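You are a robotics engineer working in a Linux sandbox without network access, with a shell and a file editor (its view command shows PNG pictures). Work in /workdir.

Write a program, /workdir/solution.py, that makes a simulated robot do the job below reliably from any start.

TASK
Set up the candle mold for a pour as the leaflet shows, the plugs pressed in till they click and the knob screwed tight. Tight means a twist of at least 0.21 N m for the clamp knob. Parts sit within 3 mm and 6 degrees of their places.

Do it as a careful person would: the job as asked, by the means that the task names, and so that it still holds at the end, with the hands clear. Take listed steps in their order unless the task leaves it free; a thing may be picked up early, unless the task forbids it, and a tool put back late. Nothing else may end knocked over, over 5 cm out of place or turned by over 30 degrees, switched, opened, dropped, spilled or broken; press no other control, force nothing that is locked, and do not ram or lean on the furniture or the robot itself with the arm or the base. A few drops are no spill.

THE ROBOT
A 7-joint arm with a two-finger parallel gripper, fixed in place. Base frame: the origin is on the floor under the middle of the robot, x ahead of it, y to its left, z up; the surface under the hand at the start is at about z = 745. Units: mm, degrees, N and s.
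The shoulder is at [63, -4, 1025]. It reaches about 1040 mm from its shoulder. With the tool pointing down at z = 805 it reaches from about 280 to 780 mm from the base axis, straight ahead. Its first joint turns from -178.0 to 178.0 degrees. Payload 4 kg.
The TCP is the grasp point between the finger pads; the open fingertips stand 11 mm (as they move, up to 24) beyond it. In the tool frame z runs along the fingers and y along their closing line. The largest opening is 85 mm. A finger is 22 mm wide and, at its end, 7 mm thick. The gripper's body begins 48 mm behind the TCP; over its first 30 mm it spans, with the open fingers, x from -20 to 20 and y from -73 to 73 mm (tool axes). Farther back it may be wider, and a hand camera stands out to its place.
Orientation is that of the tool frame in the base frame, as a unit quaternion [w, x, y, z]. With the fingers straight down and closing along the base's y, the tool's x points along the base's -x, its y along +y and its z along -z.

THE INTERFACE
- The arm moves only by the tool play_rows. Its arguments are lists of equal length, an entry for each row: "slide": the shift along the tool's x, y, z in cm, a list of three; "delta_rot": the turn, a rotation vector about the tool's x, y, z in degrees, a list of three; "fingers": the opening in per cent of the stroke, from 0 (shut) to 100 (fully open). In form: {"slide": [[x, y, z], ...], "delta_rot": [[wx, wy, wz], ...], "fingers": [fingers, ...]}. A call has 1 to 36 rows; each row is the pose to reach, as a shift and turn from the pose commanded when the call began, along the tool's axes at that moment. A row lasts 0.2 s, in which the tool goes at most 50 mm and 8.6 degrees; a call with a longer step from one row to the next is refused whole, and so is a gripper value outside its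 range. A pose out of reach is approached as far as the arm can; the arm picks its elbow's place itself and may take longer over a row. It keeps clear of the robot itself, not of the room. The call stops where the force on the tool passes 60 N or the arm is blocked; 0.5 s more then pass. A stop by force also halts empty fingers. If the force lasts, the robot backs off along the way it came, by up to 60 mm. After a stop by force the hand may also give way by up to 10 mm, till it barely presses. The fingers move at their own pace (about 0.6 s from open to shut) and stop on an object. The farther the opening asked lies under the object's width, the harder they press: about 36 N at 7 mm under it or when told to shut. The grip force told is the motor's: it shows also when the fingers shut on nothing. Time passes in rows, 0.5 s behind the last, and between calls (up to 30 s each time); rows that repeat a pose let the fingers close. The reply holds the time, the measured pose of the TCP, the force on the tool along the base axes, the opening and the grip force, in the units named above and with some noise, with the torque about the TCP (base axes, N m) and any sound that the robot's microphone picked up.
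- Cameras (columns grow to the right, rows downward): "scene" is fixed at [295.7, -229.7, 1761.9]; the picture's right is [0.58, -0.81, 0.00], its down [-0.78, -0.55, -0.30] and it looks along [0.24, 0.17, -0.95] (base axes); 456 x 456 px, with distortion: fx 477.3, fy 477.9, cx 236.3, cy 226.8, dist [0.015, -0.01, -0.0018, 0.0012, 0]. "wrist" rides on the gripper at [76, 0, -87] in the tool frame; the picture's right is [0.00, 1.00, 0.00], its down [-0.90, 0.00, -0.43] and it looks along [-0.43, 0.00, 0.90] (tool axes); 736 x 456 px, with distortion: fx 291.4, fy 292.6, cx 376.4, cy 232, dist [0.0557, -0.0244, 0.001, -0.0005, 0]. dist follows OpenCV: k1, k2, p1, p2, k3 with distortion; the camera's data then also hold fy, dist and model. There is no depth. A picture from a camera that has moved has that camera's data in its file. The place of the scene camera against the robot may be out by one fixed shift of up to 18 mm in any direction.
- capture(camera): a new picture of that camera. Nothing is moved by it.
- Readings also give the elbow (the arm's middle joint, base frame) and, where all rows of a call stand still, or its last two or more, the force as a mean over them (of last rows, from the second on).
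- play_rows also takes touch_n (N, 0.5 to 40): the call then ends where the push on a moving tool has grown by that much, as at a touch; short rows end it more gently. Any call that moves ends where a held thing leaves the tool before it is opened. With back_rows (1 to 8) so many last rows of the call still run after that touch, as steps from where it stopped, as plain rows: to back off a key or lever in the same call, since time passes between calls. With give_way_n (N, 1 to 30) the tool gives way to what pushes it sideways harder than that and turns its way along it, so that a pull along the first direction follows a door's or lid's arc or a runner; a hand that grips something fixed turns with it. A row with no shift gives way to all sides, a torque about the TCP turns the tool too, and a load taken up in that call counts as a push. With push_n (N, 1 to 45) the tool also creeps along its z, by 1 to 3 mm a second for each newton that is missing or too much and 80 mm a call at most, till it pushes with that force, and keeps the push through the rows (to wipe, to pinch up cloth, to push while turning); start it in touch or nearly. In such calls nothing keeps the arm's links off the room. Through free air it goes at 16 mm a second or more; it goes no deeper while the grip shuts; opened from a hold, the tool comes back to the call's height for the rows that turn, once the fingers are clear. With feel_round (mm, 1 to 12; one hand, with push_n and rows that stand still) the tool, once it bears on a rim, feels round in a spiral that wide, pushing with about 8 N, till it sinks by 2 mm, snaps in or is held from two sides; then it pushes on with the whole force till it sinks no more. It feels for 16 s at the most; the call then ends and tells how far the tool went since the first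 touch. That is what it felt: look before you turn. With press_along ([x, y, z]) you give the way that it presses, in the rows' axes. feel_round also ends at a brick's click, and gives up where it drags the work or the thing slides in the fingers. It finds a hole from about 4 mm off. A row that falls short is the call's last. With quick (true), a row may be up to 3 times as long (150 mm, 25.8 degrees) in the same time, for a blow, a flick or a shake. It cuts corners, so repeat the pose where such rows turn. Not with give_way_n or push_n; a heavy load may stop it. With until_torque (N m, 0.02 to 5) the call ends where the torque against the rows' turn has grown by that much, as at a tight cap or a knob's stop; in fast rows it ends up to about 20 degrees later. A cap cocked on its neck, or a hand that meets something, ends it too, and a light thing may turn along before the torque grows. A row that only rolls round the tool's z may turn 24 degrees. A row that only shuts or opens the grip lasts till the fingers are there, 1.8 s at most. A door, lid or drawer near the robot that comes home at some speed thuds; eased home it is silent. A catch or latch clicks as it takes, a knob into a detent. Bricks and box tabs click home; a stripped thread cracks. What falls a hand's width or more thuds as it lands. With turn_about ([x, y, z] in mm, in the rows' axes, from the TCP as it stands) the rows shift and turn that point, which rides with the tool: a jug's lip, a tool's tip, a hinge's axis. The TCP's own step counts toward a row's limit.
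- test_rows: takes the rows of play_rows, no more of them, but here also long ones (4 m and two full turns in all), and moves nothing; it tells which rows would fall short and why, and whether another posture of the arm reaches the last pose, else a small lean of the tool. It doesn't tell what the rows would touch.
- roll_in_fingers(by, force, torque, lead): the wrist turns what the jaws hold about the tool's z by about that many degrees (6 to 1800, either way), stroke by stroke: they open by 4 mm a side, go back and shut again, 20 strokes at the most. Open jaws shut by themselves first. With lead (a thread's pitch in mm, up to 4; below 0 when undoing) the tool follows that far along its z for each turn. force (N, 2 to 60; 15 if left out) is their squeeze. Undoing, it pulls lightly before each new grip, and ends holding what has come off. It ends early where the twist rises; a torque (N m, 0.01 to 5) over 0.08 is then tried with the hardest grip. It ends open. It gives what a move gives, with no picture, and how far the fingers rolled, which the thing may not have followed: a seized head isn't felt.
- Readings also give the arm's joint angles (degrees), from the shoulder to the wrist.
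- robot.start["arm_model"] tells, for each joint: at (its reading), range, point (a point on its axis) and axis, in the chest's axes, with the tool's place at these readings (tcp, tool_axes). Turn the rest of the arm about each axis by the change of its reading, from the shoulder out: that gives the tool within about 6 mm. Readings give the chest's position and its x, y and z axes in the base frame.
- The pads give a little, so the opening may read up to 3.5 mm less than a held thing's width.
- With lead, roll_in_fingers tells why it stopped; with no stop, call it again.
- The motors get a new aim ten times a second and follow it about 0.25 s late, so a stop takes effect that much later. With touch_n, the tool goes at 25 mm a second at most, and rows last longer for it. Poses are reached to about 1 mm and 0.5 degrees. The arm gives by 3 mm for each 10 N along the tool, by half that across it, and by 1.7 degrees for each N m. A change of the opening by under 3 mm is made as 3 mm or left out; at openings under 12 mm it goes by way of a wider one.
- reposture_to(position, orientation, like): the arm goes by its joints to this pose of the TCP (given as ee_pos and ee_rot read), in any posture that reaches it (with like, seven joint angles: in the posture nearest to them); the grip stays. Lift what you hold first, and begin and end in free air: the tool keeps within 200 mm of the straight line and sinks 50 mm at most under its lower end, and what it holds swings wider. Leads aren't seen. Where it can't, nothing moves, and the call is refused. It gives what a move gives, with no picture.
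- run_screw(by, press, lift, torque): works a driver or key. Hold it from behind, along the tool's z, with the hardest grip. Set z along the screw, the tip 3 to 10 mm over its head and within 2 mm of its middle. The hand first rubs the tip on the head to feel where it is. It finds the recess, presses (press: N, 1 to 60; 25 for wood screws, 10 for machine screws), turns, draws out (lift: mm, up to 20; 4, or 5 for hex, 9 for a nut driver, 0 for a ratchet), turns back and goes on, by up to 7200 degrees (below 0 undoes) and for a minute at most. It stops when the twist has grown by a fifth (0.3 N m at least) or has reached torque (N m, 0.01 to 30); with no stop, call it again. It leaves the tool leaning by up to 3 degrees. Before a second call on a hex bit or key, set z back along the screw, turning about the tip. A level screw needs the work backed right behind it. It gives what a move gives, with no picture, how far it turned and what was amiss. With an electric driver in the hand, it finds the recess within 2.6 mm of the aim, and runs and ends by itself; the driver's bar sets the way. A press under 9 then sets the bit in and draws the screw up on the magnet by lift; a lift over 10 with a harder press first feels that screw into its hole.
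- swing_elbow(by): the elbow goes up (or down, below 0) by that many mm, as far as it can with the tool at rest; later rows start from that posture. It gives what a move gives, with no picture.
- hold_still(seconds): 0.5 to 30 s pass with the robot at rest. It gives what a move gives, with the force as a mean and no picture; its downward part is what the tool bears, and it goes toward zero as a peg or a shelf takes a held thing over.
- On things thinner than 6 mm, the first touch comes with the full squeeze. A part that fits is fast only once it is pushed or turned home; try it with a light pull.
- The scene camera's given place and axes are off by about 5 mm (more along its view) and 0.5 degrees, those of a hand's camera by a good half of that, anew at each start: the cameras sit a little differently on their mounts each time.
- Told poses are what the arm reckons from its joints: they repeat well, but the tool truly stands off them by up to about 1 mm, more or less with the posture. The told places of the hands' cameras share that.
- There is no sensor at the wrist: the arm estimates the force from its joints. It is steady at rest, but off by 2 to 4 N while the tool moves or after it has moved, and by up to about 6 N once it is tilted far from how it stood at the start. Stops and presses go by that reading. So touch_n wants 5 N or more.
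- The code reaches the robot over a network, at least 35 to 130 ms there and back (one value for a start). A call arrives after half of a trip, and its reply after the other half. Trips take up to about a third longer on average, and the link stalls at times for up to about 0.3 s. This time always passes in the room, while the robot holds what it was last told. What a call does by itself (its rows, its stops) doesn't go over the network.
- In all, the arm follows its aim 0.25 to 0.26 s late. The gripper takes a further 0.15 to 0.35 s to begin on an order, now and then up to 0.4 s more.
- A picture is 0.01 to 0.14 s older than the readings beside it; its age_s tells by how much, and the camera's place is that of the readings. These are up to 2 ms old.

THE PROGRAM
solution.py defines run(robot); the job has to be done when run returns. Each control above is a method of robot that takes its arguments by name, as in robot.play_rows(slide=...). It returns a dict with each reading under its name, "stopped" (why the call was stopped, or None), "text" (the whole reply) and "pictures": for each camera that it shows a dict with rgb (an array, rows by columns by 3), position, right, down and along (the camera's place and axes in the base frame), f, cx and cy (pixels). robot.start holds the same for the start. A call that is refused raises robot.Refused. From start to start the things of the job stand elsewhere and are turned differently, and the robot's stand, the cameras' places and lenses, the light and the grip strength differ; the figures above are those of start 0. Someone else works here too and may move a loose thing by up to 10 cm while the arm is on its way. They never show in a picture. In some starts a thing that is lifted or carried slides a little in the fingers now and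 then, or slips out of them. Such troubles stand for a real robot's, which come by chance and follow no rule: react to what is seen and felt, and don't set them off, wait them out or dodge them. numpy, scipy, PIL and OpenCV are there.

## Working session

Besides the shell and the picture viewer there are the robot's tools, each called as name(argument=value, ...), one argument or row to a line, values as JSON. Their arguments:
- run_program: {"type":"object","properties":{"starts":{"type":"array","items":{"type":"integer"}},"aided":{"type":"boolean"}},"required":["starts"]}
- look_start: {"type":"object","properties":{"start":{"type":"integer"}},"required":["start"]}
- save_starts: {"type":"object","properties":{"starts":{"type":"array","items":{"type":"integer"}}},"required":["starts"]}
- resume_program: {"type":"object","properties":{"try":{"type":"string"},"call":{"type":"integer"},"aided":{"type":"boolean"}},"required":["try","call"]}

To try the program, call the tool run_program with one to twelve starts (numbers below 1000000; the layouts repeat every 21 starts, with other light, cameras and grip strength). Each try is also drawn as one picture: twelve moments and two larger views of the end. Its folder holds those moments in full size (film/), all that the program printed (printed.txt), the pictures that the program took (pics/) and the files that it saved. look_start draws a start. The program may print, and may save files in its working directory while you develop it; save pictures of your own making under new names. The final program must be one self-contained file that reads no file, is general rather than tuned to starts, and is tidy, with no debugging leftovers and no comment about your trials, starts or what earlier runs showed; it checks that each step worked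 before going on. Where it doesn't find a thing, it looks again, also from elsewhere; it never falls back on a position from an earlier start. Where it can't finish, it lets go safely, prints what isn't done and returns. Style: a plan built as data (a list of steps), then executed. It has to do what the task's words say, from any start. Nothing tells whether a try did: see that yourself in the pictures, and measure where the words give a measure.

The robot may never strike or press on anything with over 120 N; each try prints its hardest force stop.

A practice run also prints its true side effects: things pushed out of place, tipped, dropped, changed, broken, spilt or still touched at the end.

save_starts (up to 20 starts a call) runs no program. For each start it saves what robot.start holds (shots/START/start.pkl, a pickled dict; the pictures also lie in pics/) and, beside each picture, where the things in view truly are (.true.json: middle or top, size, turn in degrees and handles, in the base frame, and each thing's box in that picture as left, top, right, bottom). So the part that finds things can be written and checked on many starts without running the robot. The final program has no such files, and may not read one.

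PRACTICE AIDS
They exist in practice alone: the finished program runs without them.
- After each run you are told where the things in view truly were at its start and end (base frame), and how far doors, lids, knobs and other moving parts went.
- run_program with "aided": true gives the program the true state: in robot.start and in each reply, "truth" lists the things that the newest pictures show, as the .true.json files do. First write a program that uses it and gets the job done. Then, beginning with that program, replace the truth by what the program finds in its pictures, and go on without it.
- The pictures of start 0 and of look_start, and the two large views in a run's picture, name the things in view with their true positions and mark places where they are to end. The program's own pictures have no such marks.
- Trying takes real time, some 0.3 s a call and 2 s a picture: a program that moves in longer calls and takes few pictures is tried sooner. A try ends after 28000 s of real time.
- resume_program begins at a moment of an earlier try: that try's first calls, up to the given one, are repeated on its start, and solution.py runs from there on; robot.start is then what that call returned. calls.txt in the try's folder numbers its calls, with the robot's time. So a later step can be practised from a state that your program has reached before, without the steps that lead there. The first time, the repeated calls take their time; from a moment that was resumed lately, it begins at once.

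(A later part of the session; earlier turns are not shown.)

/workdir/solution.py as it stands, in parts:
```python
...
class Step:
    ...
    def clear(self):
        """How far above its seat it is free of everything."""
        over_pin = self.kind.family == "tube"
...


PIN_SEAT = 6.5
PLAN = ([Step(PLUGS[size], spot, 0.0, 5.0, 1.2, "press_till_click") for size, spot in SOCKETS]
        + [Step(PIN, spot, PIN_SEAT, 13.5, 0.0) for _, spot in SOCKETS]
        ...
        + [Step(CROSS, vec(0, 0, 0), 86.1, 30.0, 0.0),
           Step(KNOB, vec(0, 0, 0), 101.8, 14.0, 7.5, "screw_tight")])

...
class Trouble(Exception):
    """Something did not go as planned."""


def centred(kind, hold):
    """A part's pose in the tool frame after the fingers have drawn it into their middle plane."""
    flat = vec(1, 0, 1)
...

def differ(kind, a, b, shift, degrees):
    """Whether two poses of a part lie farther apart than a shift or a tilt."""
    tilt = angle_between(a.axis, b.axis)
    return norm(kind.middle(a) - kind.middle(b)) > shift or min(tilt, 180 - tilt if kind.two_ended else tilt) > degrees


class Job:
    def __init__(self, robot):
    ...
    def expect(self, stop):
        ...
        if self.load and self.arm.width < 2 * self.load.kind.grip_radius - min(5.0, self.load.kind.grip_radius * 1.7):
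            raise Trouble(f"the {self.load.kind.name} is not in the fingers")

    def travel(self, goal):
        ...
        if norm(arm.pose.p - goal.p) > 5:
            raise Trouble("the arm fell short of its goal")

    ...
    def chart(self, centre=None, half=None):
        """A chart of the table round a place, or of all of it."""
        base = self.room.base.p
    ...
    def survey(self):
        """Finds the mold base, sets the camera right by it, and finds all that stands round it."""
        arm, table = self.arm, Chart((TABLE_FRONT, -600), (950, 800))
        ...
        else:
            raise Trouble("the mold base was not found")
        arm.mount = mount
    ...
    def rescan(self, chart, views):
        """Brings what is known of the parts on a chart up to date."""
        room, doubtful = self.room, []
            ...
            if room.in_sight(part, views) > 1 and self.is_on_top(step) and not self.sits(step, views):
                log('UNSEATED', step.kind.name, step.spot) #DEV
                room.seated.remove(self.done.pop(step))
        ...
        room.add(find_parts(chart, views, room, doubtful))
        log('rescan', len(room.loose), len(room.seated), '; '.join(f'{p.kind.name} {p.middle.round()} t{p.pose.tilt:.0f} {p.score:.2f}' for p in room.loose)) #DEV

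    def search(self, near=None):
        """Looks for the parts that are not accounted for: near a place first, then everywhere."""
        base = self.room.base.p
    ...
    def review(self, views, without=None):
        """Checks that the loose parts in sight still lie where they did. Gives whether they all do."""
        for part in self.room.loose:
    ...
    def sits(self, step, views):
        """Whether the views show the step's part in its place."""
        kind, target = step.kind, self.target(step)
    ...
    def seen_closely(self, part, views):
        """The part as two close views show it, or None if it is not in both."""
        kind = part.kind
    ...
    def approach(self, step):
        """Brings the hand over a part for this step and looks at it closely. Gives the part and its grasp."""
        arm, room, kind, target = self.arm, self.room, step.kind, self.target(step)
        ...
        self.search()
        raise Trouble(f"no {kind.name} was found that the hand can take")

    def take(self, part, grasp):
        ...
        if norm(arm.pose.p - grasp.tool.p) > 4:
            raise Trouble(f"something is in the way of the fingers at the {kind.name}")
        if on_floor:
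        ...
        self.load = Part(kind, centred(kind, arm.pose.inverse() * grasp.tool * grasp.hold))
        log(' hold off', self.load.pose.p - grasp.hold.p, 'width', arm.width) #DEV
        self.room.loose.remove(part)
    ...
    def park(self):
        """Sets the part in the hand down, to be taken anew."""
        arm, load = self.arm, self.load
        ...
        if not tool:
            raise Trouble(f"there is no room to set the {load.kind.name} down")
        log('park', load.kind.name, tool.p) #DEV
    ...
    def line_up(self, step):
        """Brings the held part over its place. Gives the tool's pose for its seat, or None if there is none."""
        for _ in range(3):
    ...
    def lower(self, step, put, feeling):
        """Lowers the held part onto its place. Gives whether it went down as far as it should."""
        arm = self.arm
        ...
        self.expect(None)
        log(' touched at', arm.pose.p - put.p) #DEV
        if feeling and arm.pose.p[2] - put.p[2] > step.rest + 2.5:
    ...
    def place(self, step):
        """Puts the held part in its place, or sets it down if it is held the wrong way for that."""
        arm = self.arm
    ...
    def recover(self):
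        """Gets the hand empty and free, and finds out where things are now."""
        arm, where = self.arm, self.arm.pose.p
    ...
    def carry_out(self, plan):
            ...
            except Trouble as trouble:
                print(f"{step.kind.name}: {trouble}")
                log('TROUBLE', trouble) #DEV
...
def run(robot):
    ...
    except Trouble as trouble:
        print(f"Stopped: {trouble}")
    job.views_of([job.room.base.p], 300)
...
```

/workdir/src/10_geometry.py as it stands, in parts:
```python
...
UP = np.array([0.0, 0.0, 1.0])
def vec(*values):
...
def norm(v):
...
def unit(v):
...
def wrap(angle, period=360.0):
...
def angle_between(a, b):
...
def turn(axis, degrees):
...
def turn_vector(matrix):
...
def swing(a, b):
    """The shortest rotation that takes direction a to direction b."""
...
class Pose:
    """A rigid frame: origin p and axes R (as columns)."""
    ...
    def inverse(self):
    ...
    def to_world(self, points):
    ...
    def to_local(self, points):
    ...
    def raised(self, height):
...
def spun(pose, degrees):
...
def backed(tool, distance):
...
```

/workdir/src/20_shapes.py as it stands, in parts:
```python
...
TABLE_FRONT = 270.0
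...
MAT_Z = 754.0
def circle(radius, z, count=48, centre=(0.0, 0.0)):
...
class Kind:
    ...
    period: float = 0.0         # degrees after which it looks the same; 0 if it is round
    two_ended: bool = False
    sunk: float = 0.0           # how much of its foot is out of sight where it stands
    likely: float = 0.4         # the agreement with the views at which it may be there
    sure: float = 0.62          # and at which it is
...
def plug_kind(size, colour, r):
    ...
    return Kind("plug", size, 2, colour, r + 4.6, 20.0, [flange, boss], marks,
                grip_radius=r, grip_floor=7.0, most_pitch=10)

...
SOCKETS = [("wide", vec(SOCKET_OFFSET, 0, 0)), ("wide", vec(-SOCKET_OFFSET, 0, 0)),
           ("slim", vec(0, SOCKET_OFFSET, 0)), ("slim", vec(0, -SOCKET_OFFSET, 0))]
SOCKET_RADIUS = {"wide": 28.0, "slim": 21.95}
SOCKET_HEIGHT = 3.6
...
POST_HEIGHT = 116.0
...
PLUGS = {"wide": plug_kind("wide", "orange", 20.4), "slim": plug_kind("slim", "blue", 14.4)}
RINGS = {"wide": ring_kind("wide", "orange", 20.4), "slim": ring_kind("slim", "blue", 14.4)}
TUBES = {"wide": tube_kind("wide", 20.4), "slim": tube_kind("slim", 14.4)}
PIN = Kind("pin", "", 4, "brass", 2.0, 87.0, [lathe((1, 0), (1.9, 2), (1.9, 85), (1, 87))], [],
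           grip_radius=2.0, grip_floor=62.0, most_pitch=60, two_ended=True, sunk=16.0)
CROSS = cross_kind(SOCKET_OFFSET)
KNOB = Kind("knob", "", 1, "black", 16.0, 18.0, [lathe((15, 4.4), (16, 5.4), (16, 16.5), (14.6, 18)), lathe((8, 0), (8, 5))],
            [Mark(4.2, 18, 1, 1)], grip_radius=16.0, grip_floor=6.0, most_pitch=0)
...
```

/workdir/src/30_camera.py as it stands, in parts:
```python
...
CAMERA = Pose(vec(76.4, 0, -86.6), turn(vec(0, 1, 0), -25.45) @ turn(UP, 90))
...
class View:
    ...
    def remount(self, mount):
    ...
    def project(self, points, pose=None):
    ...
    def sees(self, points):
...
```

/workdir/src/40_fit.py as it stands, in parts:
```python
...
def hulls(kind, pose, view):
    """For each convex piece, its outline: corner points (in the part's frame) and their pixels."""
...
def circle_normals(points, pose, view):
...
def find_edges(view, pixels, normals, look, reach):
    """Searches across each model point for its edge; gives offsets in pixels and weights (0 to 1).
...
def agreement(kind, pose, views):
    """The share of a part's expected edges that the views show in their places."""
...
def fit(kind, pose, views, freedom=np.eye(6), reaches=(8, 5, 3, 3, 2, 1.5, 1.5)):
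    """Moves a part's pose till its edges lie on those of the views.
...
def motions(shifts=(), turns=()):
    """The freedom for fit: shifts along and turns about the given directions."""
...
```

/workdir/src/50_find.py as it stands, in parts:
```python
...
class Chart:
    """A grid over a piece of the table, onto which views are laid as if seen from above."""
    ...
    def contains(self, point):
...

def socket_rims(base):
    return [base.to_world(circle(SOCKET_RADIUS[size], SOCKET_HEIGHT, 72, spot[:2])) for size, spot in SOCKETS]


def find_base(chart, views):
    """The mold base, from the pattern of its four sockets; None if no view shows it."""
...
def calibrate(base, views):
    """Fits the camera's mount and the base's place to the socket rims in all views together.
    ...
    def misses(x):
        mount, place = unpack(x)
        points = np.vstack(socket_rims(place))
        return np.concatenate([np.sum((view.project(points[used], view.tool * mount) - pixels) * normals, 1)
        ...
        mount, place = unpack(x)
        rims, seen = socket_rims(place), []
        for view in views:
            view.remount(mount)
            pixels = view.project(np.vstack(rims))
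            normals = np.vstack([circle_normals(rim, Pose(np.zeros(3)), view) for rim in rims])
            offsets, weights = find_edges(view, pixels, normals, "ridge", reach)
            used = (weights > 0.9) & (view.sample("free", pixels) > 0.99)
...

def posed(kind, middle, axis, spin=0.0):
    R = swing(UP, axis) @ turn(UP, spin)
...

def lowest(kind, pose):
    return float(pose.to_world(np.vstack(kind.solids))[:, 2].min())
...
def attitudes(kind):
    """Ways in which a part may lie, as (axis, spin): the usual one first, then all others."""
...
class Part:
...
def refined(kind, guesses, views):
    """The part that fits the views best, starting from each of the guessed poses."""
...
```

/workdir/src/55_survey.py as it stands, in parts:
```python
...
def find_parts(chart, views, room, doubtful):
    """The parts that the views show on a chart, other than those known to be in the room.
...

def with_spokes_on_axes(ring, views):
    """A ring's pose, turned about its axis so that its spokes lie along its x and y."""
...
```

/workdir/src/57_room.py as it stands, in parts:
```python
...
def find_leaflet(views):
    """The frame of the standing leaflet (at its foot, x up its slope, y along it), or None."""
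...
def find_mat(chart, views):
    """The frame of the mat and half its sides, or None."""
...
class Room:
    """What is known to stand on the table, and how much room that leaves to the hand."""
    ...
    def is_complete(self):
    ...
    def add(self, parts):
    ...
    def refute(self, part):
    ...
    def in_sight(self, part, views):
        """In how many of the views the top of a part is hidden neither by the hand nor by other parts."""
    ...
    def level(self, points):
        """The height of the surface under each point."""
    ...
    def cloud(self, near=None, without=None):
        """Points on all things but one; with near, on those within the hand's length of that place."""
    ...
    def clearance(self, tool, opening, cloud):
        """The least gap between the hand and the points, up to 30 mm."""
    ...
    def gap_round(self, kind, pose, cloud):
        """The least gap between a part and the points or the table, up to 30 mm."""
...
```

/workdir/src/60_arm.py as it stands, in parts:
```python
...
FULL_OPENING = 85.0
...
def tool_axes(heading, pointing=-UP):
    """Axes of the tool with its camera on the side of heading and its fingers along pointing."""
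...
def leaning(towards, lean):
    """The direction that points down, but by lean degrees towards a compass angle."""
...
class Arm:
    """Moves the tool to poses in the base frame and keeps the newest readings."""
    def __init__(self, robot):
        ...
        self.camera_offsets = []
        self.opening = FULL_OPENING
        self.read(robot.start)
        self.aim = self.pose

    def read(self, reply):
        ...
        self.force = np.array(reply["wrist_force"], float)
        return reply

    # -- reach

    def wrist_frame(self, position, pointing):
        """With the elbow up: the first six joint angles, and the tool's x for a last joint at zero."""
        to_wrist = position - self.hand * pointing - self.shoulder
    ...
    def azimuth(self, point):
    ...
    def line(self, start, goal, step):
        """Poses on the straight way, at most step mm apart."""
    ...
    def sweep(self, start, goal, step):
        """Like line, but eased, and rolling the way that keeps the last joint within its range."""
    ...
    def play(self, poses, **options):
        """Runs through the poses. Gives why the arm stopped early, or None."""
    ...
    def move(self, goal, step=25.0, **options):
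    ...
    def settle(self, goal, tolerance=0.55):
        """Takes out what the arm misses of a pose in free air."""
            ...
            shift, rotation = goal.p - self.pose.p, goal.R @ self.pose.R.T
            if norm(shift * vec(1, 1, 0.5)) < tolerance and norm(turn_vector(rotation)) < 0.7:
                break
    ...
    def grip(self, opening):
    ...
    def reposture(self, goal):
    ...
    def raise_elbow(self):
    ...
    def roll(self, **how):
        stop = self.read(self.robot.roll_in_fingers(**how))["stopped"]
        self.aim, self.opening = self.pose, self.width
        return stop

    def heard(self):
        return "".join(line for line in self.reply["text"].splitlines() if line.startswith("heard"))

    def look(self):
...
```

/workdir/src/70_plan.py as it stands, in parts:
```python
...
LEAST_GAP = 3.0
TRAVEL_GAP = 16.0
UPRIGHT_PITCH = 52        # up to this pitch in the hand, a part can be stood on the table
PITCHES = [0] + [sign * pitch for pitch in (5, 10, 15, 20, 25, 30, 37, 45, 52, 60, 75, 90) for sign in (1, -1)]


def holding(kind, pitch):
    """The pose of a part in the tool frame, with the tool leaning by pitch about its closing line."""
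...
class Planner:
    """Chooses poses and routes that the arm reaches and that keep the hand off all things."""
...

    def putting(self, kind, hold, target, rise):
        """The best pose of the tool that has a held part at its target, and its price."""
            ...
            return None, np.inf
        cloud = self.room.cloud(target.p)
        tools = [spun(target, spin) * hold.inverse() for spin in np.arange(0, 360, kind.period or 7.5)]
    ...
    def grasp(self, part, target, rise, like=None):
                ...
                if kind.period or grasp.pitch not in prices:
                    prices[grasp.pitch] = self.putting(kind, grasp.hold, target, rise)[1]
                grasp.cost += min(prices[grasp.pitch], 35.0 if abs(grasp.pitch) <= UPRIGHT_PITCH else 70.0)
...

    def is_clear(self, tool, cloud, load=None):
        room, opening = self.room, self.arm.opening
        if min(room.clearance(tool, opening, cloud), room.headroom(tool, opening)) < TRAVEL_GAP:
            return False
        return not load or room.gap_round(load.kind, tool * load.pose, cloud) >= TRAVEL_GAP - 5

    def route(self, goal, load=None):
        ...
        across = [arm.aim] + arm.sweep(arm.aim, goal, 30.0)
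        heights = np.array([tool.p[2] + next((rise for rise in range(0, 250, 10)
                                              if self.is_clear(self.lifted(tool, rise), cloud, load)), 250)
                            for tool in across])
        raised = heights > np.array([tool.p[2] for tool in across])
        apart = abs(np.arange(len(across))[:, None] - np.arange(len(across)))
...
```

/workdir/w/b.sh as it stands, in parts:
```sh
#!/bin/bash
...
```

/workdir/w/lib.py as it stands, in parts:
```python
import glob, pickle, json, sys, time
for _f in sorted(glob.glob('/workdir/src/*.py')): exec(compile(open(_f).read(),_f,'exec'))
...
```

```bash
cd /workdir && python - <<'E'
def sub(path, old, new, count=1):
    s=open(path).read()
    assert old in s, (path, old)
    open(path,'w').write(s.replace(old,new,count))
# shapes
sub('src/20_shapes.py',"    two_ended: bool = False\n","    two_ended: bool = False\n    soft: bool = False          # whether the grip squashes it\n")
sub('src/20_shapes.py',"grip_floor=7.0, most_pitch=10)","grip_floor=7.0, most_pitch=10, soft=True)")
# find: base check
sub('src/50_find.py','''def posed(kind''','''def shows_base(view, base, parts):
    """Whether the socket rims that none of the parts hides lie where the base is thought to stand."""
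    hidden = np.zeros(view.rgb.shape[:2], np.uint8)
    for part in parts:
        for _, outline in hulls(part.kind, part.pose, view):
            cv2.fillConvexPoly(hidden, np.round(outline).astype(np.int32), 1)
    points, normals = socket_rims(base, view)
    pixels = view.project(points)
    used = view.sees(points)
    used[used] = cv2.dilate(hidden, np.ones((3, 3), np.uint8))[tuple(pixels[used].astype(int).T[::-1])] == 0
    if used.sum() < 30:
        return True
    offsets, weights = find_edges(view, pixels[used], normals[used], "ridge", 4)
    log(' base', used.sum(), round(np.mean(weights * (abs(offsets) < 1.5)), 2)) #DEV
    return np.mean(weights * (abs(offsets) < 1.5)) > 0.33


def posed(kind''')
sub('src/50_find.py','''def socket_rims(base):
    return [base.to_world(circle(SOCKET_RADIUS[size], SOCKET_HEIGHT, 72, spot[:2])) for size, spot in SOCKETS]
''','''RIMS = [circle(SOCKET_RADIUS[size], SOCKET_HEIGHT, 72, spot[:2]) for size, spot in SOCKETS]


def socket_rims(base, view):
    """Points on the rims of the sockets, and the rims' normals there in a view."""
    return base.to_world(np.vstack(RIMS)), np.vstack([circle_normals(rim, base, view) for rim in RIMS])
''')
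sub('src/50_find.py',"points = np.vstack(socket_rims(place))","points = place.to_world(np.vstack(RIMS))")
sub('src/50_find.py','''        rims, seen = socket_rims(place), []
        for view in views:
            view.remount(mount)
            pixels = view.project(np.vstack(rims))
            normals = np.vstack([circle_normals(rim, Pose(np.zeros(3)), view) for rim in rims])
''','''        seen = []
        for view in views:
            view.remount(mount)
            points, normals = socket_rims(place, view)
            pixels = view.project(points)
''')
sub('src/55_survey.py','''def with_spokes_on_axes''','''def hold_in(view, load):
    """The pose in the tool frame that a view shows of a held part, and how well it shows it.

    The pose thought of is kept unless the part has clearly slid down or swung in the fingers.
    """
    kind = load.kind
    squash = min(view.opening / (2 * kind.grip_radius), 1.0) if kind.soft else 1.0
    hand = view.tool * Pose(np.zeros(3), np.diag([1, squash, 1]))
    x, y, z = view.tool.R.T
    thought, down = hand * load.pose, unit(y * y[2] - UP)
    pose = fit(kind, thought, [view], motions([x]), (3, 2, 1.5))
    score = agreement(kind, pose, [view])
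    first = score #DEV
    if score < 0.7:
        slid = []
        for sink, pitch in itertools.product(range(0, 31 if kind.two_ended else 13, 4), (0, -14, 14)):
            guess = Pose(hand.p + down * sink, turn(y, pitch) @ hand.R) * load.pose
            guess = fit(kind, guess, [view], motions([down], [y]), (10, 6, 4))
            slid.append(fit(kind, guess, [view], motions([x, z], [y]), (3, 2, 1.5, 1.5)))
        best = max(slid, key=lambda guess: agreement(kind, guess, [view]))
        log(' slid?', view.tool.to_local(kind.middle(best)) - load.middle, round(agreement(kind, best, [view]), 2)) #DEV
        if agreement(kind, best, [view]) > score + 0.12 and differ(kind, best, thought, 2.5, 3.5):
            pose, score = best, agreement(kind, best, [view])
    seen = Pose(hand.to_local(pose.p), Rotation.from_matrix(np.linalg.solve(hand.R, pose.R)).as_matrix())
    log(' in hand', kind.middle(seen) - load.middle, round(angle_between(seen.axis, load.pose.axis), 1), round(first, 2), round(score, 2)) #DEV
    return seen, score


def with_spokes_on_axes''')
sub('src/50_find.py','''def lowest(kind''','''def differ(kind, a, b, shift, degrees):
    """Whether two poses of a part lie farther apart than a shift or a tilt."""
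    tilt = angle_between(a.axis, b.axis)
    return norm(kind.middle(a) - kind.middle(b)) > shift or min(tilt, 180 - tilt if kind.two_ended else tilt) > degrees


def lowest(kind''')
# arm
sub('src/60_arm.py',"        self.opening = FULL_OPENING\n        self.read","        self.opening = FULL_OPENING\n        self.sounds = []\n        self.read")
sub('src/60_arm.py',"""float)
        return reply
""","""float)
        self.sounds += [line for line in reply.get("text", "").splitlines() if line.startswith("heard")]
        return reply
""")
sub('src/60_arm.py','''    def heard(self):
        return "".join(line for line in self.reply["text"].splitlines() if line.startswith("heard"))
''','''    def heard(self, sound):
        return any(sound in line for line in self.sounds)
''')
sub('src/60_arm.py',"if norm(shift * vec(1, 1, 0.5)) < tolerance and norm(turn_vector(rotation)) < 0.7:","if norm(self.force) > 9 or (norm(shift * vec(1, 1, 0.5)) < tolerance and norm(turn_vector(rotation)) < 0.7):")
sub('src/60_arm.py','''        stop = self.read(self.robot.roll_in_fingers(**how))["stopped"]
        self.aim, self.opening = self.pose, self.width
        return stop
''','''        """Turns what the fingers hold. Gives by how many degrees, and why it stopped."""
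        reply = self.read(self.robot.roll_in_fingers(**how))
        self.aim, self.opening = self.pose, self.width
        log(' keys', list(reply)) #DEV
        return abs(float(reply["text"].split("fingers rolled:")[1].split()[0])), reply["stopped"] or ""
''')
# planner
sub('src/70_plan.py','''    def putting(self, kind, hold, target, rise):''','''    def putting(self, kind, hold, target, rise, without=None):''')
sub('src/70_plan.py',"cloud = self.room.cloud(target.p)","cloud = self.room.cloud(target.p, without)")
sub('src/70_plan.py',"self.putting(kind, grasp.hold, target, rise)[1]","self.putting(kind, grasp.hold, target, rise, part)[1]")
sub('src/70_plan.py',"TRAVEL_GAP = 16.0\n","TRAVEL_GAP = 16.0\nCRUISING_HEIGHT = 95.0    # of the empty hand above the table, over any part that may stand there\nSLIDE = 22.0              # by which a long part may sink in the fingers and still be held\n")
sub('src/70_plan.py','''    def is_clear(self, tool, cloud, load=None):
        room, opening = self.room, self.arm.opening
        if min(room.clearance(tool, opening, cloud), room.headroom(tool, opening)) < TRAVEL_GAP:
            return False
        return not load or room.gap_round(load.kind, tool * load.pose, cloud) >= TRAVEL_GAP - 5
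''','''    def is_clear(self, tool, cloud, load=None, headroom=TRAVEL_GAP):
        room, opening = self.room, self.arm.opening
        if room.clearance(tool, opening, cloud) < TRAVEL_GAP or room.headroom(tool, opening) < headroom:
            return False
        if not load:
            return True
        sunk = (tool * load.pose).raised(-SLIDE * load.kind.two_ended)
        return (room.gap_round(load.kind, tool * load.pose, cloud) >= TRAVEL_GAP - 5
                and room.gap_round(load.kind, sunk, cloud) >= LEAST_GAP)

    def passing_height(self, tool, cloud, load, cruising):
        headroom = CRUISING_HEIGHT if cruising else TRAVEL_GAP
        rises = (rise for rise in range(0, 250, 10) if self.is_clear(self.lifted(tool, rise), cloud, load, headroom))
        return tool.p[2] + next(rises, 250)
''')
sub('src/70_plan.py','''        heights = np.array([tool.p[2] + next((rise for rise in range(0, 250, 10)
                                              if self.is_clear(self.lifted(tool, rise), cloud, load)), 250)
                            for tool in across])
''','''        far = [min(norm((tool.p - end.p)[:2]) for end in (arm.aim, goal)) > 60 for tool in across]
        heights = np.array([self.passing_height(tool, cloud, load, away and not load) for tool, away in zip(across, far)])
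''')
E
cat > src/80_job.py <<'E'


# ---------------------------------------------------------------- the plan

@dataclass(eq=False)
class Step:
    kind: Kind
    spot: np.ndarray      # where it goes, in the frame of the mold base
    seat: float           # the height of its underside above the plate when it is home
    entry: float          # how far above that it first meets what it goes into or onto
    rest: float           # how far above that it comes to rest by itself
    finish: str = ""      # the method of Job that brings it home from there
    spin: float = 0.0

    @property
    def clear(self):
        """How far above its seat it is free of everything."""
        over_pin = self.kind.family == "tube"
        return (PIN_SEAT + PIN.height - self.seat if over_pin else self.entry) + (SLIDE + 6 if self.kind.two_ended else 14)


PIN_SEAT = 6.5
PLAN = ([Step(PLUGS[size], spot, 0.0, 5.0, 1.2, "press_till_click") for size, spot in SOCKETS]
        + [Step(PIN, spot, PIN_SEAT, 13.5, 0.0) for _, spot in SOCKETS]
        + [Step(TUBES[size], spot, 6.0, 14.0, 0.0) for size, spot in SOCKETS]
        + [Step(RINGS[size], spot, 70.2, 23.3, 0.0, spin=45) for size, spot in SOCKETS]
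        + [Step(CROSS, vec(0, 0, 0), 86.1, 30.0, 0.0),
           Step(KNOB, vec(0, 0, 0), 101.8, 14.0, 7.5, "screw_tight")])

TRIES_PER_STEP = 8
PLUG_PUSH = 45.0
THREAD_PITCH = 1.25
KNOB_TORQUE = 0.32

# Spots to look at, from the mold base: the first round, and a wider one for what that one missed.
ROUNDS = ([(-110, y) for y in (-360, -120, 120, 360)] + [(130, y) for y in (360, 120, -120, -360)],
          [(170, y) for y in (-440, -240, 0, 240, 440)] + [(-170, y) for y in (440, 240, 0, -240, -440)])
SOCKET_VIEWS = ((-135, 0), (-85, 22), (-30, -12), (30, 22), (85, -12), (135, 8))      # heading, lean
TABLE_SPOTS = [vec(600, y, MAT_Z) for y in (150, 350, -50, -250, 500)]                # to look for the base


# ---------------------------------------------------------------- carrying it out

class Trouble(Exception):
    """Something did not go as planned."""


def centred(kind, hold):
    """A part's pose in the tool frame after the fingers have drawn it into their middle plane."""
    flat = vec(1, 0, 1)
    R = swing(hold.axis, hold.axis * flat) @ hold.R
    return Pose(kind.middle(hold) * flat - R[:, 2] * kind.height / 2, R)


class Job:
    def __init__(self, robot):
        self.robot = robot
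        self.arm = Arm(robot)
        self.planner = Planner(self.arm, None)
        self.room = None
        self.base_moved = False
        self.load = None          # the part in the hand, posed in the tool frame
        self.done = {}            # the part that each finished step has put in place

    # -- moving

    def holds(self):
        return bool(self.load) and self.arm.width > max(2 * self.load.kind.grip_radius - 7, 2.0)

    def expect(self, stop=None):
        if self.load and not self.holds():
            raise Trouble(f"the {self.load.kind.name} is not in the fingers")
        if stop:
            raise Trouble(stop)

    def travel(self, goal):
        arm = self.arm
        if abs(arm.reply["joint angles"][2]) > 30:
            arm.raise_elbow()
        self.expect(arm.play(self.planner.route(goal, self.load) if self.room else arm.sweep(arm.aim, goal, 40.0)))
        if norm(arm.pose.p - goal.p) > 5:
            raise Trouble("the arm fell short of its goal")

    def let_go(self):
        kind, self.load = self.load.kind, None
        self.arm.grip(kind.open_width)
        self.expect(self.arm.move(backed(self.arm.aim, kind.hover), 18.0))

    # -- looking

    def views_from(self, poses):
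        views = []
        for pose in filter(None, poses):
            self.travel(pose)
            views.append(self.arm.look())
        return views

    def views_of(self, spots, distance):
        self.arm.opening = FULL_OPENING
        return self.views_from(self.planner.viewpoint(np.r_[spot[:2], MAT_Z], distance) for spot in spots)

    def chart(self, centre=None, half=None):
        """A chart of the table round a place, or of all of it."""
        base = self.room.base.p
        low, high = vec(TABLE_FRONT, base[1] - 560), vec(base[0] + 340, base[1] + 560)
        if centre is not None:
            centre = np.clip(centre[:2], low, high)
            low, high = np.maximum(low, centre - half), np.minimum(high, centre + half)
        return Chart(low, high, self.room)

    def survey(self):
        """Finds the mold base, sets the camera right by it, and finds all that stands round it."""
        arm, table, former = self.arm, Chart((TABLE_FRONT, -600), (950, 800)), self.room
        first = self.planner.viewpoint(TABLE_SPOTS[0], 380)
        if former:
            self.views_from([first])
        else:
            arm.reposture(first)
        self.room = self.planner.room = None
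        for spot in TABLE_SPOTS:
            base = find_base(table, self.views_of([spot], 380))
            if not base:
                continue
            headings = [arm.azimuth(base.p) + heading for heading, _ in SOCKET_VIEWS]
            axes = [tool_axes(heading, leaning(heading, lean)) for heading, (_, lean) in zip(headings, SOCKET_VIEWS)]
            views = self.views_from(Pose(base.p - R[:, 2] * 185, R) for R in axes)
            self.travel(backed(arm.aim, 50))
            views += self.views_of([base.p[:2] + offset for offset in ROUNDS[0]], 380)
            mount, base, miss = calibrate(base, views)
            m = CAMERA.inverse() * mount; log('mount', m.p, turn_vector(m.R), 'base', base.p, base.yaw, miss) #DEV
            if miss < 0.45 and shows_base(views[0], base, []) and shows_base(views[5], base, []):
                break
        else:
            raise Trouble("the mold base was not found")
        if former and abs(wrap(base.yaw - former.base.yaw)) > 90:
            base = spun(base, 180)
        arm.mount, self.base_moved = mount, False
        self.room = self.planner.room = Room(base, find_mat(table, views), find_leaflet(views))
        for step, part in self.done.items():
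            part.pose = self.target(step)
            self.room.seated.append(part)
        self.rescan(self.chart(), views)
        if not self.room.is_complete():
            self.rescan(self.chart(), views + self.views_of([base.p[:2] + offset for offset in ROUNDS[1]], 340))

    def rescan(self, chart, views):
        """Brings what is known of the parts on a chart up to date."""
        room, doubtful = self.room, []
        for step, part in list(self.done.items()):
            if not step.finish and self.is_on_top(step) and room.in_sight(part, views) > 2:
                if refined(part.kind, [part.pose], views).score < 0.25:
                    log('UNSEATED', step.kind.name, step.spot) #DEV
                    room.seated.remove(self.done.pop(step))
        for part in list(room.loose):
            if chart.contains(part.middle) and room.in_sight(part, views) > 1:
                seen = refined(part.kind, [part.pose], views)
                room.loose.remove(part)
                (room.loose if seen.score > seen.kind.sure else doubtful).append(seen)
        room.add(find_parts(chart, views, room, doubtful))
        log('rescan', len(room.loose), len(room.seated), '; '.join(f'{p.kind.name} {p.middle.round()} t{p.pose.tilt:.0f} {p.score:.2f}' for p in room.loose)) #DEV

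    def search(self, near=None):
        """Looks for the parts that are not accounted for: near a place first, then everywhere."""
        base = self.room.base.p
        if near is not None:
            middle = vec(np.clip(near[0], 420, base[0] + 110), near[1])
            spots = [middle + offset for offset in ((-60, -80), (-60, 80), (60, 80), (60, -80))]
            self.rescan(self.chart(near, 240), self.views_of(spots, 310))
        for offsets in ROUNDS:
            if near is None or not self.room.is_complete():
                self.rescan(self.chart(), self.views_of([base[:2] + offset for offset in offsets], 340))
                near = base

    def review(self, views, without=None):
        """Checks that the loose parts in sight still lie where they did. Gives whether they all do."""
        for part in self.room.loose:
            near = [view for view in views if norm(view.pose.p - part.middle) < 290 and self.room.in_sight(part, [view])]
            if near and part is not without:
                pose = fit(part.kind, part.pose, near, motions(np.eye(3)[:2]), (3, 2))
                if max(agreement(part.kind, pose, [view]) for view in near) < 0.3:
                    log('GONE', part.kind.name, part.middle, [round(agreement(part.kind, pose, [view]), 2) for view in near]) #DEV
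                    self.room.loose.remove(part)
                    self.search(part.middle)
                    return False
        return True

    def target(self, step):
        base = self.room.base
        return spun(Pose(base.to_world(step.spot + UP * step.seat), base.R), step.spin)

    def is_on_top(self, step):
        later = PLAN[PLAN.index(step) + 1:]
        return not any(other in self.done and (norm(other.spot - step.spot) < 1 or other.kind is CROSS) for other in later)

    def sits(self, step, views):
        """Whether the views show the step's part in its place."""
        kind, target = step.kind, self.target(step)
        if len(views) > 1:
            pose = refined(kind, [target], views).pose
        else:
            pose = fit(kind, target, views, motions(np.eye(3)[:2]), (4, 3, 2, 1.5))
        score = agreement(kind, pose, views)
        log(' sits', kind.name, len(views), kind.middle(pose) - kind.middle(target), round(pose.tilt, 1), round(score, 2)) #DEV
        return score > (0.3 if len(views) > 1 else 0.5) and not differ(kind, pose, target, 5.0 if kind is PIN else 2.7, 5.5)

    # -- taking

    def seen_closely(self, part, views):
        """The part as two close views show it, or None if it is not in both."""
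        kind = part.kind
        seen = refined(kind, [part.pose], views)
        if seen.score < kind.sure and not kind.two_ended:
            ways = itertools.chain(*attitudes(kind))
            seen = refined(kind, [part.pose] + [posed(kind, part.middle, *way) for way in ways], views)
        log(' seen', seen.middle, 'moved', seen.middle - part.middle, 'tilt', round(seen.pose.tilt, 1), [round(agreement(kind, seen.pose, [v]), 2) for v in views]) #DEV
        if seen.score < kind.likely + 0.04 or min(agreement(kind, seen.pose, [view]) for view in views) < kind.likely - 0.05:
            return None
        if kind.family == "ring":
            seen.pose = with_spokes_on_axes(seen, views)
        return seen

    def approach(self, step):
        """Brings the hand over a part for this step and looks at it closely. Gives the part and its grasp."""
        arm, room, kind, target = self.arm, self.room, step.kind, self.target(step)

        def cost(option):
            grasp, part = option
            in_the_way = room.level(part.middle) > MAT_Z
            return grasp.cost + 60 * max(0, kind.sure - part.score) - 200 * in_the_way

        for _ in range(5):
            options = [(self.planner.grasp(part, target, step.clear), part) for part in room.loose if part.kind is kind]
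            options = [(grasp, part) for grasp, part in options if grasp]
            if not options:
                break
            grasp, part = min(options, key=cost)
            log('take', kind.name, part.middle, 'pitch', grasp.pitch, 'cost', round(grasp.cost, 1)) #DEV
            arm.opening = kind.open_width
            hover = backed(grasp.tool, kind.hover)
            views = self.views_from([self.planner.side_view(hover), hover])
            seen = self.seen_closely(part, views)
            if not seen:
                room.refute(part)
                self.search(part.middle)
                continue
            shifted = differ(kind, seen.pose, part.pose, 8.0, 12.0)
            part.pose, part.score = seen.pose, seen.score
            if self.review(views, without=part) and not shifted:
                grasp = self.planner.grasp(part, target, step.clear, like=grasp.tool)
                if grasp:
                    return part, grasp
        self.search()
        raise Trouble(f"no {kind.name} was found that the hand can take")

    def take(self, part, grasp):
        arm, kind = self.arm, part.kind
        hover, on_floor = backed(grasp.tool, kind.hover), self.room.headroom(grasp.tool, 0) < 1.5 and kind is PIN
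        if norm(hover.p - arm.aim.p) > 8 or norm(turn_vector(hover.R.T @ arm.aim.R)) > 12:
            self.travel(hover)
        self.expect(arm.move(backed(grasp.tool, kind.hover - 16), 12.0))
        arm.move(grasp.tool.raised(2.0 * on_floor), 5.0, touch_n=10)
        if norm(arm.pose.p - grasp.tool.p) > 4:
            raise Trouble(f"something is in the way of the fingers at the {kind.name}")
        if on_floor:
            arm.move(grasp.tool.raised(-6), 1.5, touch_n=6)
        arm.grip(2 * kind.grip_radius - 9)
        self.load = Part(kind, centred(kind, arm.pose.inverse() * grasp.tool * grasp.hold))
        log(' hold off', self.load.pose.p - grasp.hold.p, 'width', arm.width) #DEV
        self.room.loose.remove(part)
        self.expect()
        self.expect(arm.move(arm.aim.raised(25), 9.0))

    # -- putting

    def park(self):
        """Sets the part in the hand down, to be taken anew."""
        arm, load = self.arm, self.load
        for _ in range(3):
            tool = self.planner.parking(load)
            if not tool:
                raise Trouble(f"there is no room to set the {load.kind.name} down")
            log('park', load.kind.name, tool.p) #DEV
            self.travel(tool.raised(SLIDE + 4))
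            if self.hold_is_kept(arm.look()):
                break
        arm.move(arm.aim.raised(-SLIDE - 14), 4.0, touch_n=6)
        self.expect()
        self.room.loose.append(Part(load.kind, arm.pose * load.pose))
        self.let_go()

    def hold_is_kept(self, view):
        """Whether the part lies in the hand as thought. If it does not, corrects what is thought."""
        load = self.load
        if load.kind is PIN:
            return True
        seen, score = hold_in(view, load)
        if score < 0.3 or not differ(load.kind, seen, load.pose, 1.6, 3.0):
            return True
        load.pose = seen
        return False

    def line_up(self, step):
        """Brings the held part over its place. Gives the tool's pose for its seat, or None if there is none."""
        room, load = self.room, self.load
        for _ in range(4):
            put, price = self.planner.putting(step.kind, load.pose, self.target(step), step.clear)
            if price == np.inf:
                return None
            self.travel(put.raised(step.clear))
            view = self.arm.look()
            if not self.hold_is_kept(view):
                continue
            if not shows_base(view, room.base, room.seated + [Part(load.kind, view.tool * load.pose)]):
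                self.base_moved = True
                raise Trouble("the mold base is not where it was")
            return put
        return None

    def lower(self, step, put, feeling):
        """Lowers the held part onto its place. Gives whether it went down as far as it should."""
        arm, above = self.arm, put.raised(step.entry + 4)

        def height():
            self.expect()
            return arm.pose.p[2] - put.p[2] - step.rest

        if not arm.move(above, 5.0, touch_n=12):
            arm.settle(above)
            arm.move(arm.aim.raised(step.rest - step.entry - 12), 2.5, touch_n=8)
        log(' touched at', arm.pose.p - put.p) #DEV
        if feeling and 1.5 < height() < step.entry + 3:
            arm.play([arm.aim] * 10, push_n=10, feel_round=5, press_along=(-UP @ arm.aim.R).tolist())
            log(' felt to', arm.pose.p - put.p) #DEV
        return height() < (8.0 if step.kind is PIN else 2.5)

    def gauge_pin(self, step, put):
        """Finds how far the pin has slid in the fingers, by touching the plug's top with it beside the hole."""
        arm, beside = self.arm, put.shifted(8 * put.R[:, 1])
        self.expect(arm.move(beside.raised(step.clear), 10.0))
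        touched = arm.move(beside.raised(step.entry - 6), 3.0, touch_n=8)
        slid = arm.pose.p[2] - put.p[2] - step.entry
        log(' pin slid', slid) #DEV
        if touched and abs(slid) > 2:
            self.load.pose = self.load.pose.shifted(-slid * UP @ put.R)
        self.expect(arm.move(arm.aim.raised(12), 6.0))

    def press_till_click(self, step):
        arm = self.arm
        arm.play([arm.aim] * 12, push_n=PLUG_PUSH)
        for _ in range(4):
            if arm.heard("snap") or arm.force[2] > PLUG_PUSH + 9:
                break
            arm.play([arm.aim.raised(-1.2)] * 3)
        arm.move(Pose(arm.pose.p, arm.aim.R), 5.0)
        return arm.heard("snap")

    def screw_tight(self, step):
        """Turns the knob down till it is tight. If it binds early or does not take, undoes it again."""
        arm, turned, stop = self.arm, 0.0, ""
        needed = 360 * step.rest / THREAD_PITCH
        while not stop and turned < 2 * needed:
            rolled, stop = arm.roll(by=1800, force=15, torque=KNOB_TORQUE, lead=THREAD_PITCH)
            turned += max(rolled, 90.0)
        log(' turned', turned, stop) #DEV
        if "torque" in stop and turned > 0.6 * needed:
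            return True
        for _ in range(6):
            arm.roll(by=-1800, force=25, lead=-THREAD_PITCH)
            if arm.width < 2 * KNOB.grip_radius + 2:
                break
        arm.grip(2 * KNOB.grip_radius - 9)
        self.load.pose = Pose(self.load.pose.p * vec(0, 0, 1), self.load.pose.R)
        return False

    def place(self, step):
        """Puts the held part in its place, or sets it down if it is held the wrong way for that."""
        arm = self.arm
        arm.sounds.clear()
        for attempt in range(4):
            put = self.line_up(step)
            if not put:
                return self.park()
            if self.lower(step, put, feeling=attempt > 0) or arm.heard("snap"):
                if not step.finish or getattr(self, step.finish)(step):
                    break
            self.expect(arm.move(put.raised(step.clear), 10.0))
            if step.kind is PIN and attempt == 0:
                self.gauge_pin(step, put)
        else:
            return self.park()
        self.done[step] = part = Part(step.kind, self.target(step))
        self.room.seated.append(part)
        self.let_go()
        views = [arm.look()]
        if not self.sits(step, views) or step.kind is KNOB: #DEV
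            views += self.views_from([self.planner.side_view(arm.aim)])
            if not self.sits(step, views) and not step.finish:
                self.room.seated.remove(self.done.pop(step))
                self.room.loose.append(part)
                raise Trouble(f"the {step.kind.name} is not seen in its place")
        self.review(views)

    def empty_hand(self):
        """Sets down what the hand holds, without letting it fall, and backs off."""
        arm = self.arm
        if not self.load:
            arm.move(backed(arm.aim, 25), 9.0)
            return
        try:
            self.expect()
            self.expect(arm.move(arm.aim.raised(25), 9.0))
            self.park()
        except Trouble:
            if self.holds():
                arm.move(arm.aim.raised(-250), 5.0, touch_n=8)
            if self.load:
                self.let_go()

    def recover(self):
        """Gets the hand empty and free, and finds out where things are now."""
        where = self.arm.pose.p
        if self.base_moved and self.room:
            self.room.floors.append((self.room.base.raised(POST_HEIGHT), vec(190, 190)))
        self.empty_hand()
        if self.base_moved or not self.room:
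            self.survey()
        else:
            self.search(where)

    def carry_out(self, plan):
        tries, troubled = dict.fromkeys(plan, 0), False
        while pending := [step for step in plan if step not in self.done]:
            step = pending[0]
            tries[step] += 1
            if tries[step] > TRIES_PER_STEP:
                return
            log('STEP', step.kind.name, step.spot, 'calls', self.robot.n, 'time', self.arm.reply['time']) #DEV
            try:
                if troubled:
                    self.recover()
                    troubled = False
                    continue
                self.take(*self.approach(step))
                self.place(step)
            except Trouble as trouble:
                print(f"{step.kind.name}: {trouble}")
                log('TROUBLE', trouble) #DEV
                troubled = True


def run(robot):
    job = Job(robot)
    try:
        job.survey()
        job.carry_out(PLAN)
    except Trouble as trouble:
        print(f"Stopped: {trouble}")
    job.empty_hand()
    job.views_of([job.room.base.p], 300)
    print("done", len(job.done))
E
sed -i 's/^TRIES_PER_STEP = 8/TRIES_PER_STEP = 12/' src/80_job.py
sed -i 's/^import glob, pickle, json, sys, time/import glob, pickle, json, sys, time\ndef log(*a): pass/' w/lib.py
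cat > w/k4.py <<'E'
exec(open('/workdir/w/v2.py').read().split("if __name__")[0])
for run in ('010_start10','010_start2','010_start12','010_start16','010_start18','010_start1'):
    V=views(run); out=[]
    for kind,pitch,i,l in inhand(run)[:(4 if run not in('010_start18','010_start1') else 99)]:
        t=time.time(); load=Part(kind,holding(kind,pitch)); seen,score=hold_in(V[i],load)
        out.append(f"{kind.name} {(kind.middle(seen)-load.middle)[[0,2]].round(1)} {angle_between(seen.axis,load.pose.axis):.0f} {score:.2f}")
    print(run,round(time.time()-t,1),'; '.join(out))
V,base=recal('010_start1')[:2]
def log(*a): print(*a)
for v in V[:6]: shows_base(v,base,[])
E
python w/k4.py
```

```text
010_start10 0.6 wide plug [-1.2  0. ] 0 0.59
010_start2 0.5 wide plug [ 1.4 -0. ] 0 0.57; wide plug [0.8 0. ] 0 0.79; wide plug [-0.2 -0. ] 0 0.57; wide plug [0.9 0. ] 0 0.58
010_start12 0.4 wide plug [-0.3 -0. ] 0 0.78; wide plug [ 0.5 -0. ] 0 0.70; slim plug [1.1 0. ] 0 0.59; slim plug [0.5 0. ] 0 0.54
010_start16 0.6 wide plug [ 1. -0.] 0 0.52; wide plug [-0. -0.] 0 0.50
010_start18 0.0 wide plug [0. 0.] 0 0.70; wide plug [ 0.5 -0. ] 0 0.69; slim plug [1. 0.] 0 0.45; slim plug [0. 0.] 0 0.76; wide tube [ 0.4 -0. ] 0 0.46; wide tube [-1.9 20.4] 0 0.70; slim tube [-0.3 -0. ] 0 0.67; slim tube [0.5 0. ] 0 0.59; wide ring [ 1. -0.] 0 0.64; wide ring [ 0.9 -0. ] 0 0.57; slim ring [1.1 0. ] 0 0.60; slim ring [1.3 0. ] 0 0.67; cross [ 0.9 -0. ] 0 0.07; knob [-0.6 -0. ] 0 0.81
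010_start1 0.3 wide plug [-0.5 -0. ] 0 0.72; wide plug [0.4 0. ] 0 0.66; slim plug [ 0.1 -0. ] 0 0.63; slim plug [-0.3  0. ] 0 0.79; wide tube [-0.1 -0. ] 0 0.50; wide tube [-0. -0.] 0 0.59; slim tube [0. 0.] 0 0.69; slim tube [0.5 0. ] 0 0.59; wide ring [ 1.4 -0. ] 0 0.60; wide ring [0.1 0. ] 0 0.56; slim ring [ 1.5 -0. ] 0 0.58; slim ring [-1. -0.] 0 0.57; cross [0.9 0. ] 0 0.07; knob [-0.6 -0. ] 0 0.72; knob [ 0.1 -0. ] 0 0.63
 base 288 1.0
 base 288 0.99
 base 288 1.0
 base 288 0.94
 base 288 0.99
 base 288 1.0
```

```bash
cd /workdir && w/b.sh && python -c "import solution" && rm -f log.txt
```

```text
(no output)
```

run_program(
  starts=[23,24,25,26,27,28,31,32,33,35,37,40],
)

```text
start 23: the program did not end by itself; ended at 52 s after 33 calls; force stops 0; side effects: none; picture: runs/011_start23/film.png
truly, at the start (base frame, mm): wick pin middle [760.0, 56.0, 797.0], turned -90.0 degrees; wide mold tube middle [739.0, 407.0, 789.0], turned -111.0 degrees; wide centering ring middle [479.0, 129.0, 753.0], turned 113.0 degrees; wick pin middle [760.0, 16.0, 797.0], turned -90.0 degrees; slim mold tube middle [717.0, -6.0, 789.0], turned 126.0 degrees; slim centering ring middle [611.0, 56.0, 762.0], turned 20.0 degrees; wick pin middle [760.0, -24.0, 797.0], turned -90.0 degrees; slim mold tube middle [476.0, 358.0, 763.0], turned -90.0 degrees; slim centering ring middle [430.0, 39.0, 753.0], turned 137.0 degrees; wick pin middle [760.0, -64.0, 797.0], turned -90.0 degrees; wide mold tube middle [717.0, 563.0, 789.0], turned 167.0 degrees; wide centering ring middle [763.0, 112.0, 762.0], turned -111.0 degrees; clamp cross middle [603.0, -144.0, 762.0], turned -1.0 degrees; wide mold plug middle [560.0, 511.0, 764.0], turned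 -148.0 degrees; slim mold plug middle [594.0, 353.0, 764.0], turned -35.0 degrees; slim mold plug middle [759.0, 226.0, 764.0], turned -138.0 degrees
truly, at the end (base frame, mm): wick pin middle [760.0, 56.0, 797.0], turned -90.0 degrees; wide mold tube middle [739.0, 407.0, 789.0], turned -111.0 degrees; wide centering ring middle [479.0, 129.0, 753.0], turned 113.0 degrees; wick pin middle [760.0, 16.0, 797.0], turned -90.0 degrees; slim mold tube middle [717.0, -6.0, 789.0], turned 126.0 degrees; slim centering ring middle [611.0, 56.0, 762.0], turned 20.0 degrees; wick pin middle [760.0, -24.0, 797.0], turned -90.0 degrees; slim mold tube middle [476.0, 358.0, 763.0], turned -90.0 degrees; slim centering ring middle [430.0, 39.0, 753.0], turned 137.0 degrees; wick pin middle [760.0, -64.0, 797.0], turned -90.0 degrees; wide mold tube middle [717.0, 563.0, 789.0], turned 167.0 degrees; wide centering ring middle [763.0, 112.0, 762.0], turned -111.0 degrees; clamp cross middle [603.0, -144.0, 762.0], turned -1.0 degrees; wide mold plug middle [560.0, 511.0, 764.0], turned -148.0 degrees; slim mold plug middle [594.0, 353.0, 764.0], turned -35.0 degrees; slim mold plug middle [759.0, 226.0, 764.0], turned -138.0 degrees

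start 24: the simulator could not run this start; take another

start 25: the program did not end by itself; ended at 55 s after 35 calls; force stops 0; side effects: none; picture: runs/011_start25/film.png
truly, at the start (base frame, mm): wick pin middle [710.0, -94.0, 797.0], turned -90.0 degrees; wide mold tube middle [720.0, 260.0, 789.0], turned 149.0 degrees; wide centering ring middle [506.0, -85.0, 762.0], turned 15.0 degrees; wick pin middle [710.0, -134.0, 797.0], turned -90.0 degrees; slim mold tube middle [704.0, 83.0, 789.0], turned 2.0 degrees; slim centering ring middle [718.0, 6.0, 762.0], turned 129.0 degrees; wick pin middle [710.0, -174.0, 797.0], turned -90.0 degrees; slim mold tube middle [376.0, 227.0, 780.0], turned -178.0 degrees; slim centering ring middle [577.0, -363.0, 753.0], turned 150.0 degrees; wick pin middle [710.0, -214.0, 797.0], turned -90.0 degrees; wide mold tube middle [698.0, 380.0, 789.0], turned -163.0 degrees; wide centering ring middle [615.0, -165.0, 762.0], turned -90.0 degrees; clamp cross middle [511.0, -187.0, 762.0], turned 86.0 degrees; wide mold plug middle [540.0, 170.0, 764.0], turned -90.0 degrees; slim mold plug middle [584.0, 334.0, 764.0], turned 21.0 degrees; slim mold plug middle [678.0, 164.0, 764.0], turned -157.0 degrees
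truly, at the end (base frame, mm): wick pin middle [710.0, -94.0, 797.0], turned -90.0 degrees; wide mold tube middle [720.0, 260.0, 789.0], turned 149.0 degrees; wide centering ring middle [506.0, -85.0, 762.0], turned 15.0 degrees; wick pin middle [710.0, -134.0, 797.0], turned -90.0 degrees; slim mold tube middle [704.0, 83.0, 789.0], turned 2.0 degrees; slim centering ring middle [718.0, 6.0, 762.0], turned 129.0 degrees; wick pin middle [710.0, -174.0, 797.0], turned -90.0 degrees; slim mold tube middle [376.0, 227.0, 780.0], turned -178.0 degrees; slim centering ring middle [577.0, -363.0, 753.0], turned 150.0 degrees; wick pin middle [710.0, -214.0, 797.0], turned -90.0 degrees; wide mold tube middle [698.0, 380.0, 789.0], turned -163.0 degrees; wide centering ring middle [615.0, -165.0, 762.0], turned -90.0 degrees; clamp cross middle [511.0, -187.0, 762.0], turned 86.0 degrees; wide mold plug middle [540.0, 170.0, 764.0], turned -90.0 degrees; slim mold plug middle [584.0, 334.0, 764.0], turned 21.0 degrees; slim mold plug middle [678.0, 164.0, 764.0], turned -157.0 degrees

start 26: the simulator could not run this start; take another

start 27: the program did not end by itself; ended at 53 s after 34 calls; force stops 0; side effects: none; picture: runs/011_start27/film.png
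truly, at the start (base frame, mm): wick pin middle [760.0, 6.0, 797.0], turned -90.0 degrees; wide mold tube middle [750.0, 345.0, 789.0], turned -90.0 degrees; wide centering ring middle [563.0, 15.0, 762.0], turned -141.0 degrees; wick pin middle [760.0, -34.0, 797.0], turned -90.0 degrees; slim mold tube middle [777.0, 72.0, 789.0], turned 126.0 degrees; slim centering ring middle [749.0, 153.0, 762.0], turned 130.0 degrees; wick pin middle [760.0, -74.0, 797.0], turned -90.0 degrees; slim mold tube middle [429.0, 254.0, 780.0], turned 14.0 degrees; slim centering ring middle [528.0, -154.0, 759.0], turned -45.0 degrees; wick pin middle [760.0, -114.0, 797.0], turned -90.0 degrees; wide mold tube middle [784.0, 405.0, 789.0], turned 1.0 degrees; wide centering ring middle [645.0, -59.0, 762.0], turned -131.0 degrees; clamp cross middle [681.0, -255.0, 760.0], turned -144.0 degrees; wide mold plug middle [445.0, 113.0, 755.0], turned 57.0 degrees; slim mold plug middle [649.0, 377.0, 764.0], turned 13.0 degrees; slim mold plug middle [753.0, 285.0, 764.0], turned -167.0 degrees
truly, at the end (base frame, mm): wick pin middle [760.0, 6.0, 797.0], turned -90.0 degrees; wide mold tube middle [750.0, 345.0, 789.0], turned -90.0 degrees; wide centering ring middle [563.0, 15.0, 762.0], turned -141.0 degrees; wick pin middle [760.0, -34.0, 797.0], turned -90.0 degrees; slim mold tube middle [777.0, 72.0, 789.0], turned 126.0 degrees; slim centering ring middle [749.0, 153.0, 762.0], turned 130.0 degrees; wick pin middle [760.0, -74.0, 797.0], turned -90.0 degrees; slim mold tube middle [429.0, 254.0, 780.0], turned 14.0 degrees; slim centering ring middle [528.0, -154.0, 759.0], turned -45.0 degrees; wick pin middle [760.0, -114.0, 797.0], turned -90.0 degrees; wide mold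 tube middle [784.0, 405.0, 789.0], turned 1.0 degrees; wide centering ring middle [645.0, -59.0, 762.0], turned -131.0 degrees; clamp cross middle [681.0, -255.0, 760.0], turned -144.0 degrees; wide mold plug middle [445.0, 113.0, 755.0], turned 57.0 degrees; slim mold plug middle [649.0, 377.0, 764.0], turned 13.0 degrees; slim mold plug middle [753.0, 285.0, 764.0], turned -167.0 degrees

start 28: the simulator could not run this start; take another

start 31: the simulator could not run this start; take another

start 32: the simulator could not run this start; take another

start 33: the simulator could not run this start; take another

start 35: the simulator could not run this start; take another

start 37: the simulator could not run this start; take another

start 40: the simulator could not run this start; take another
```

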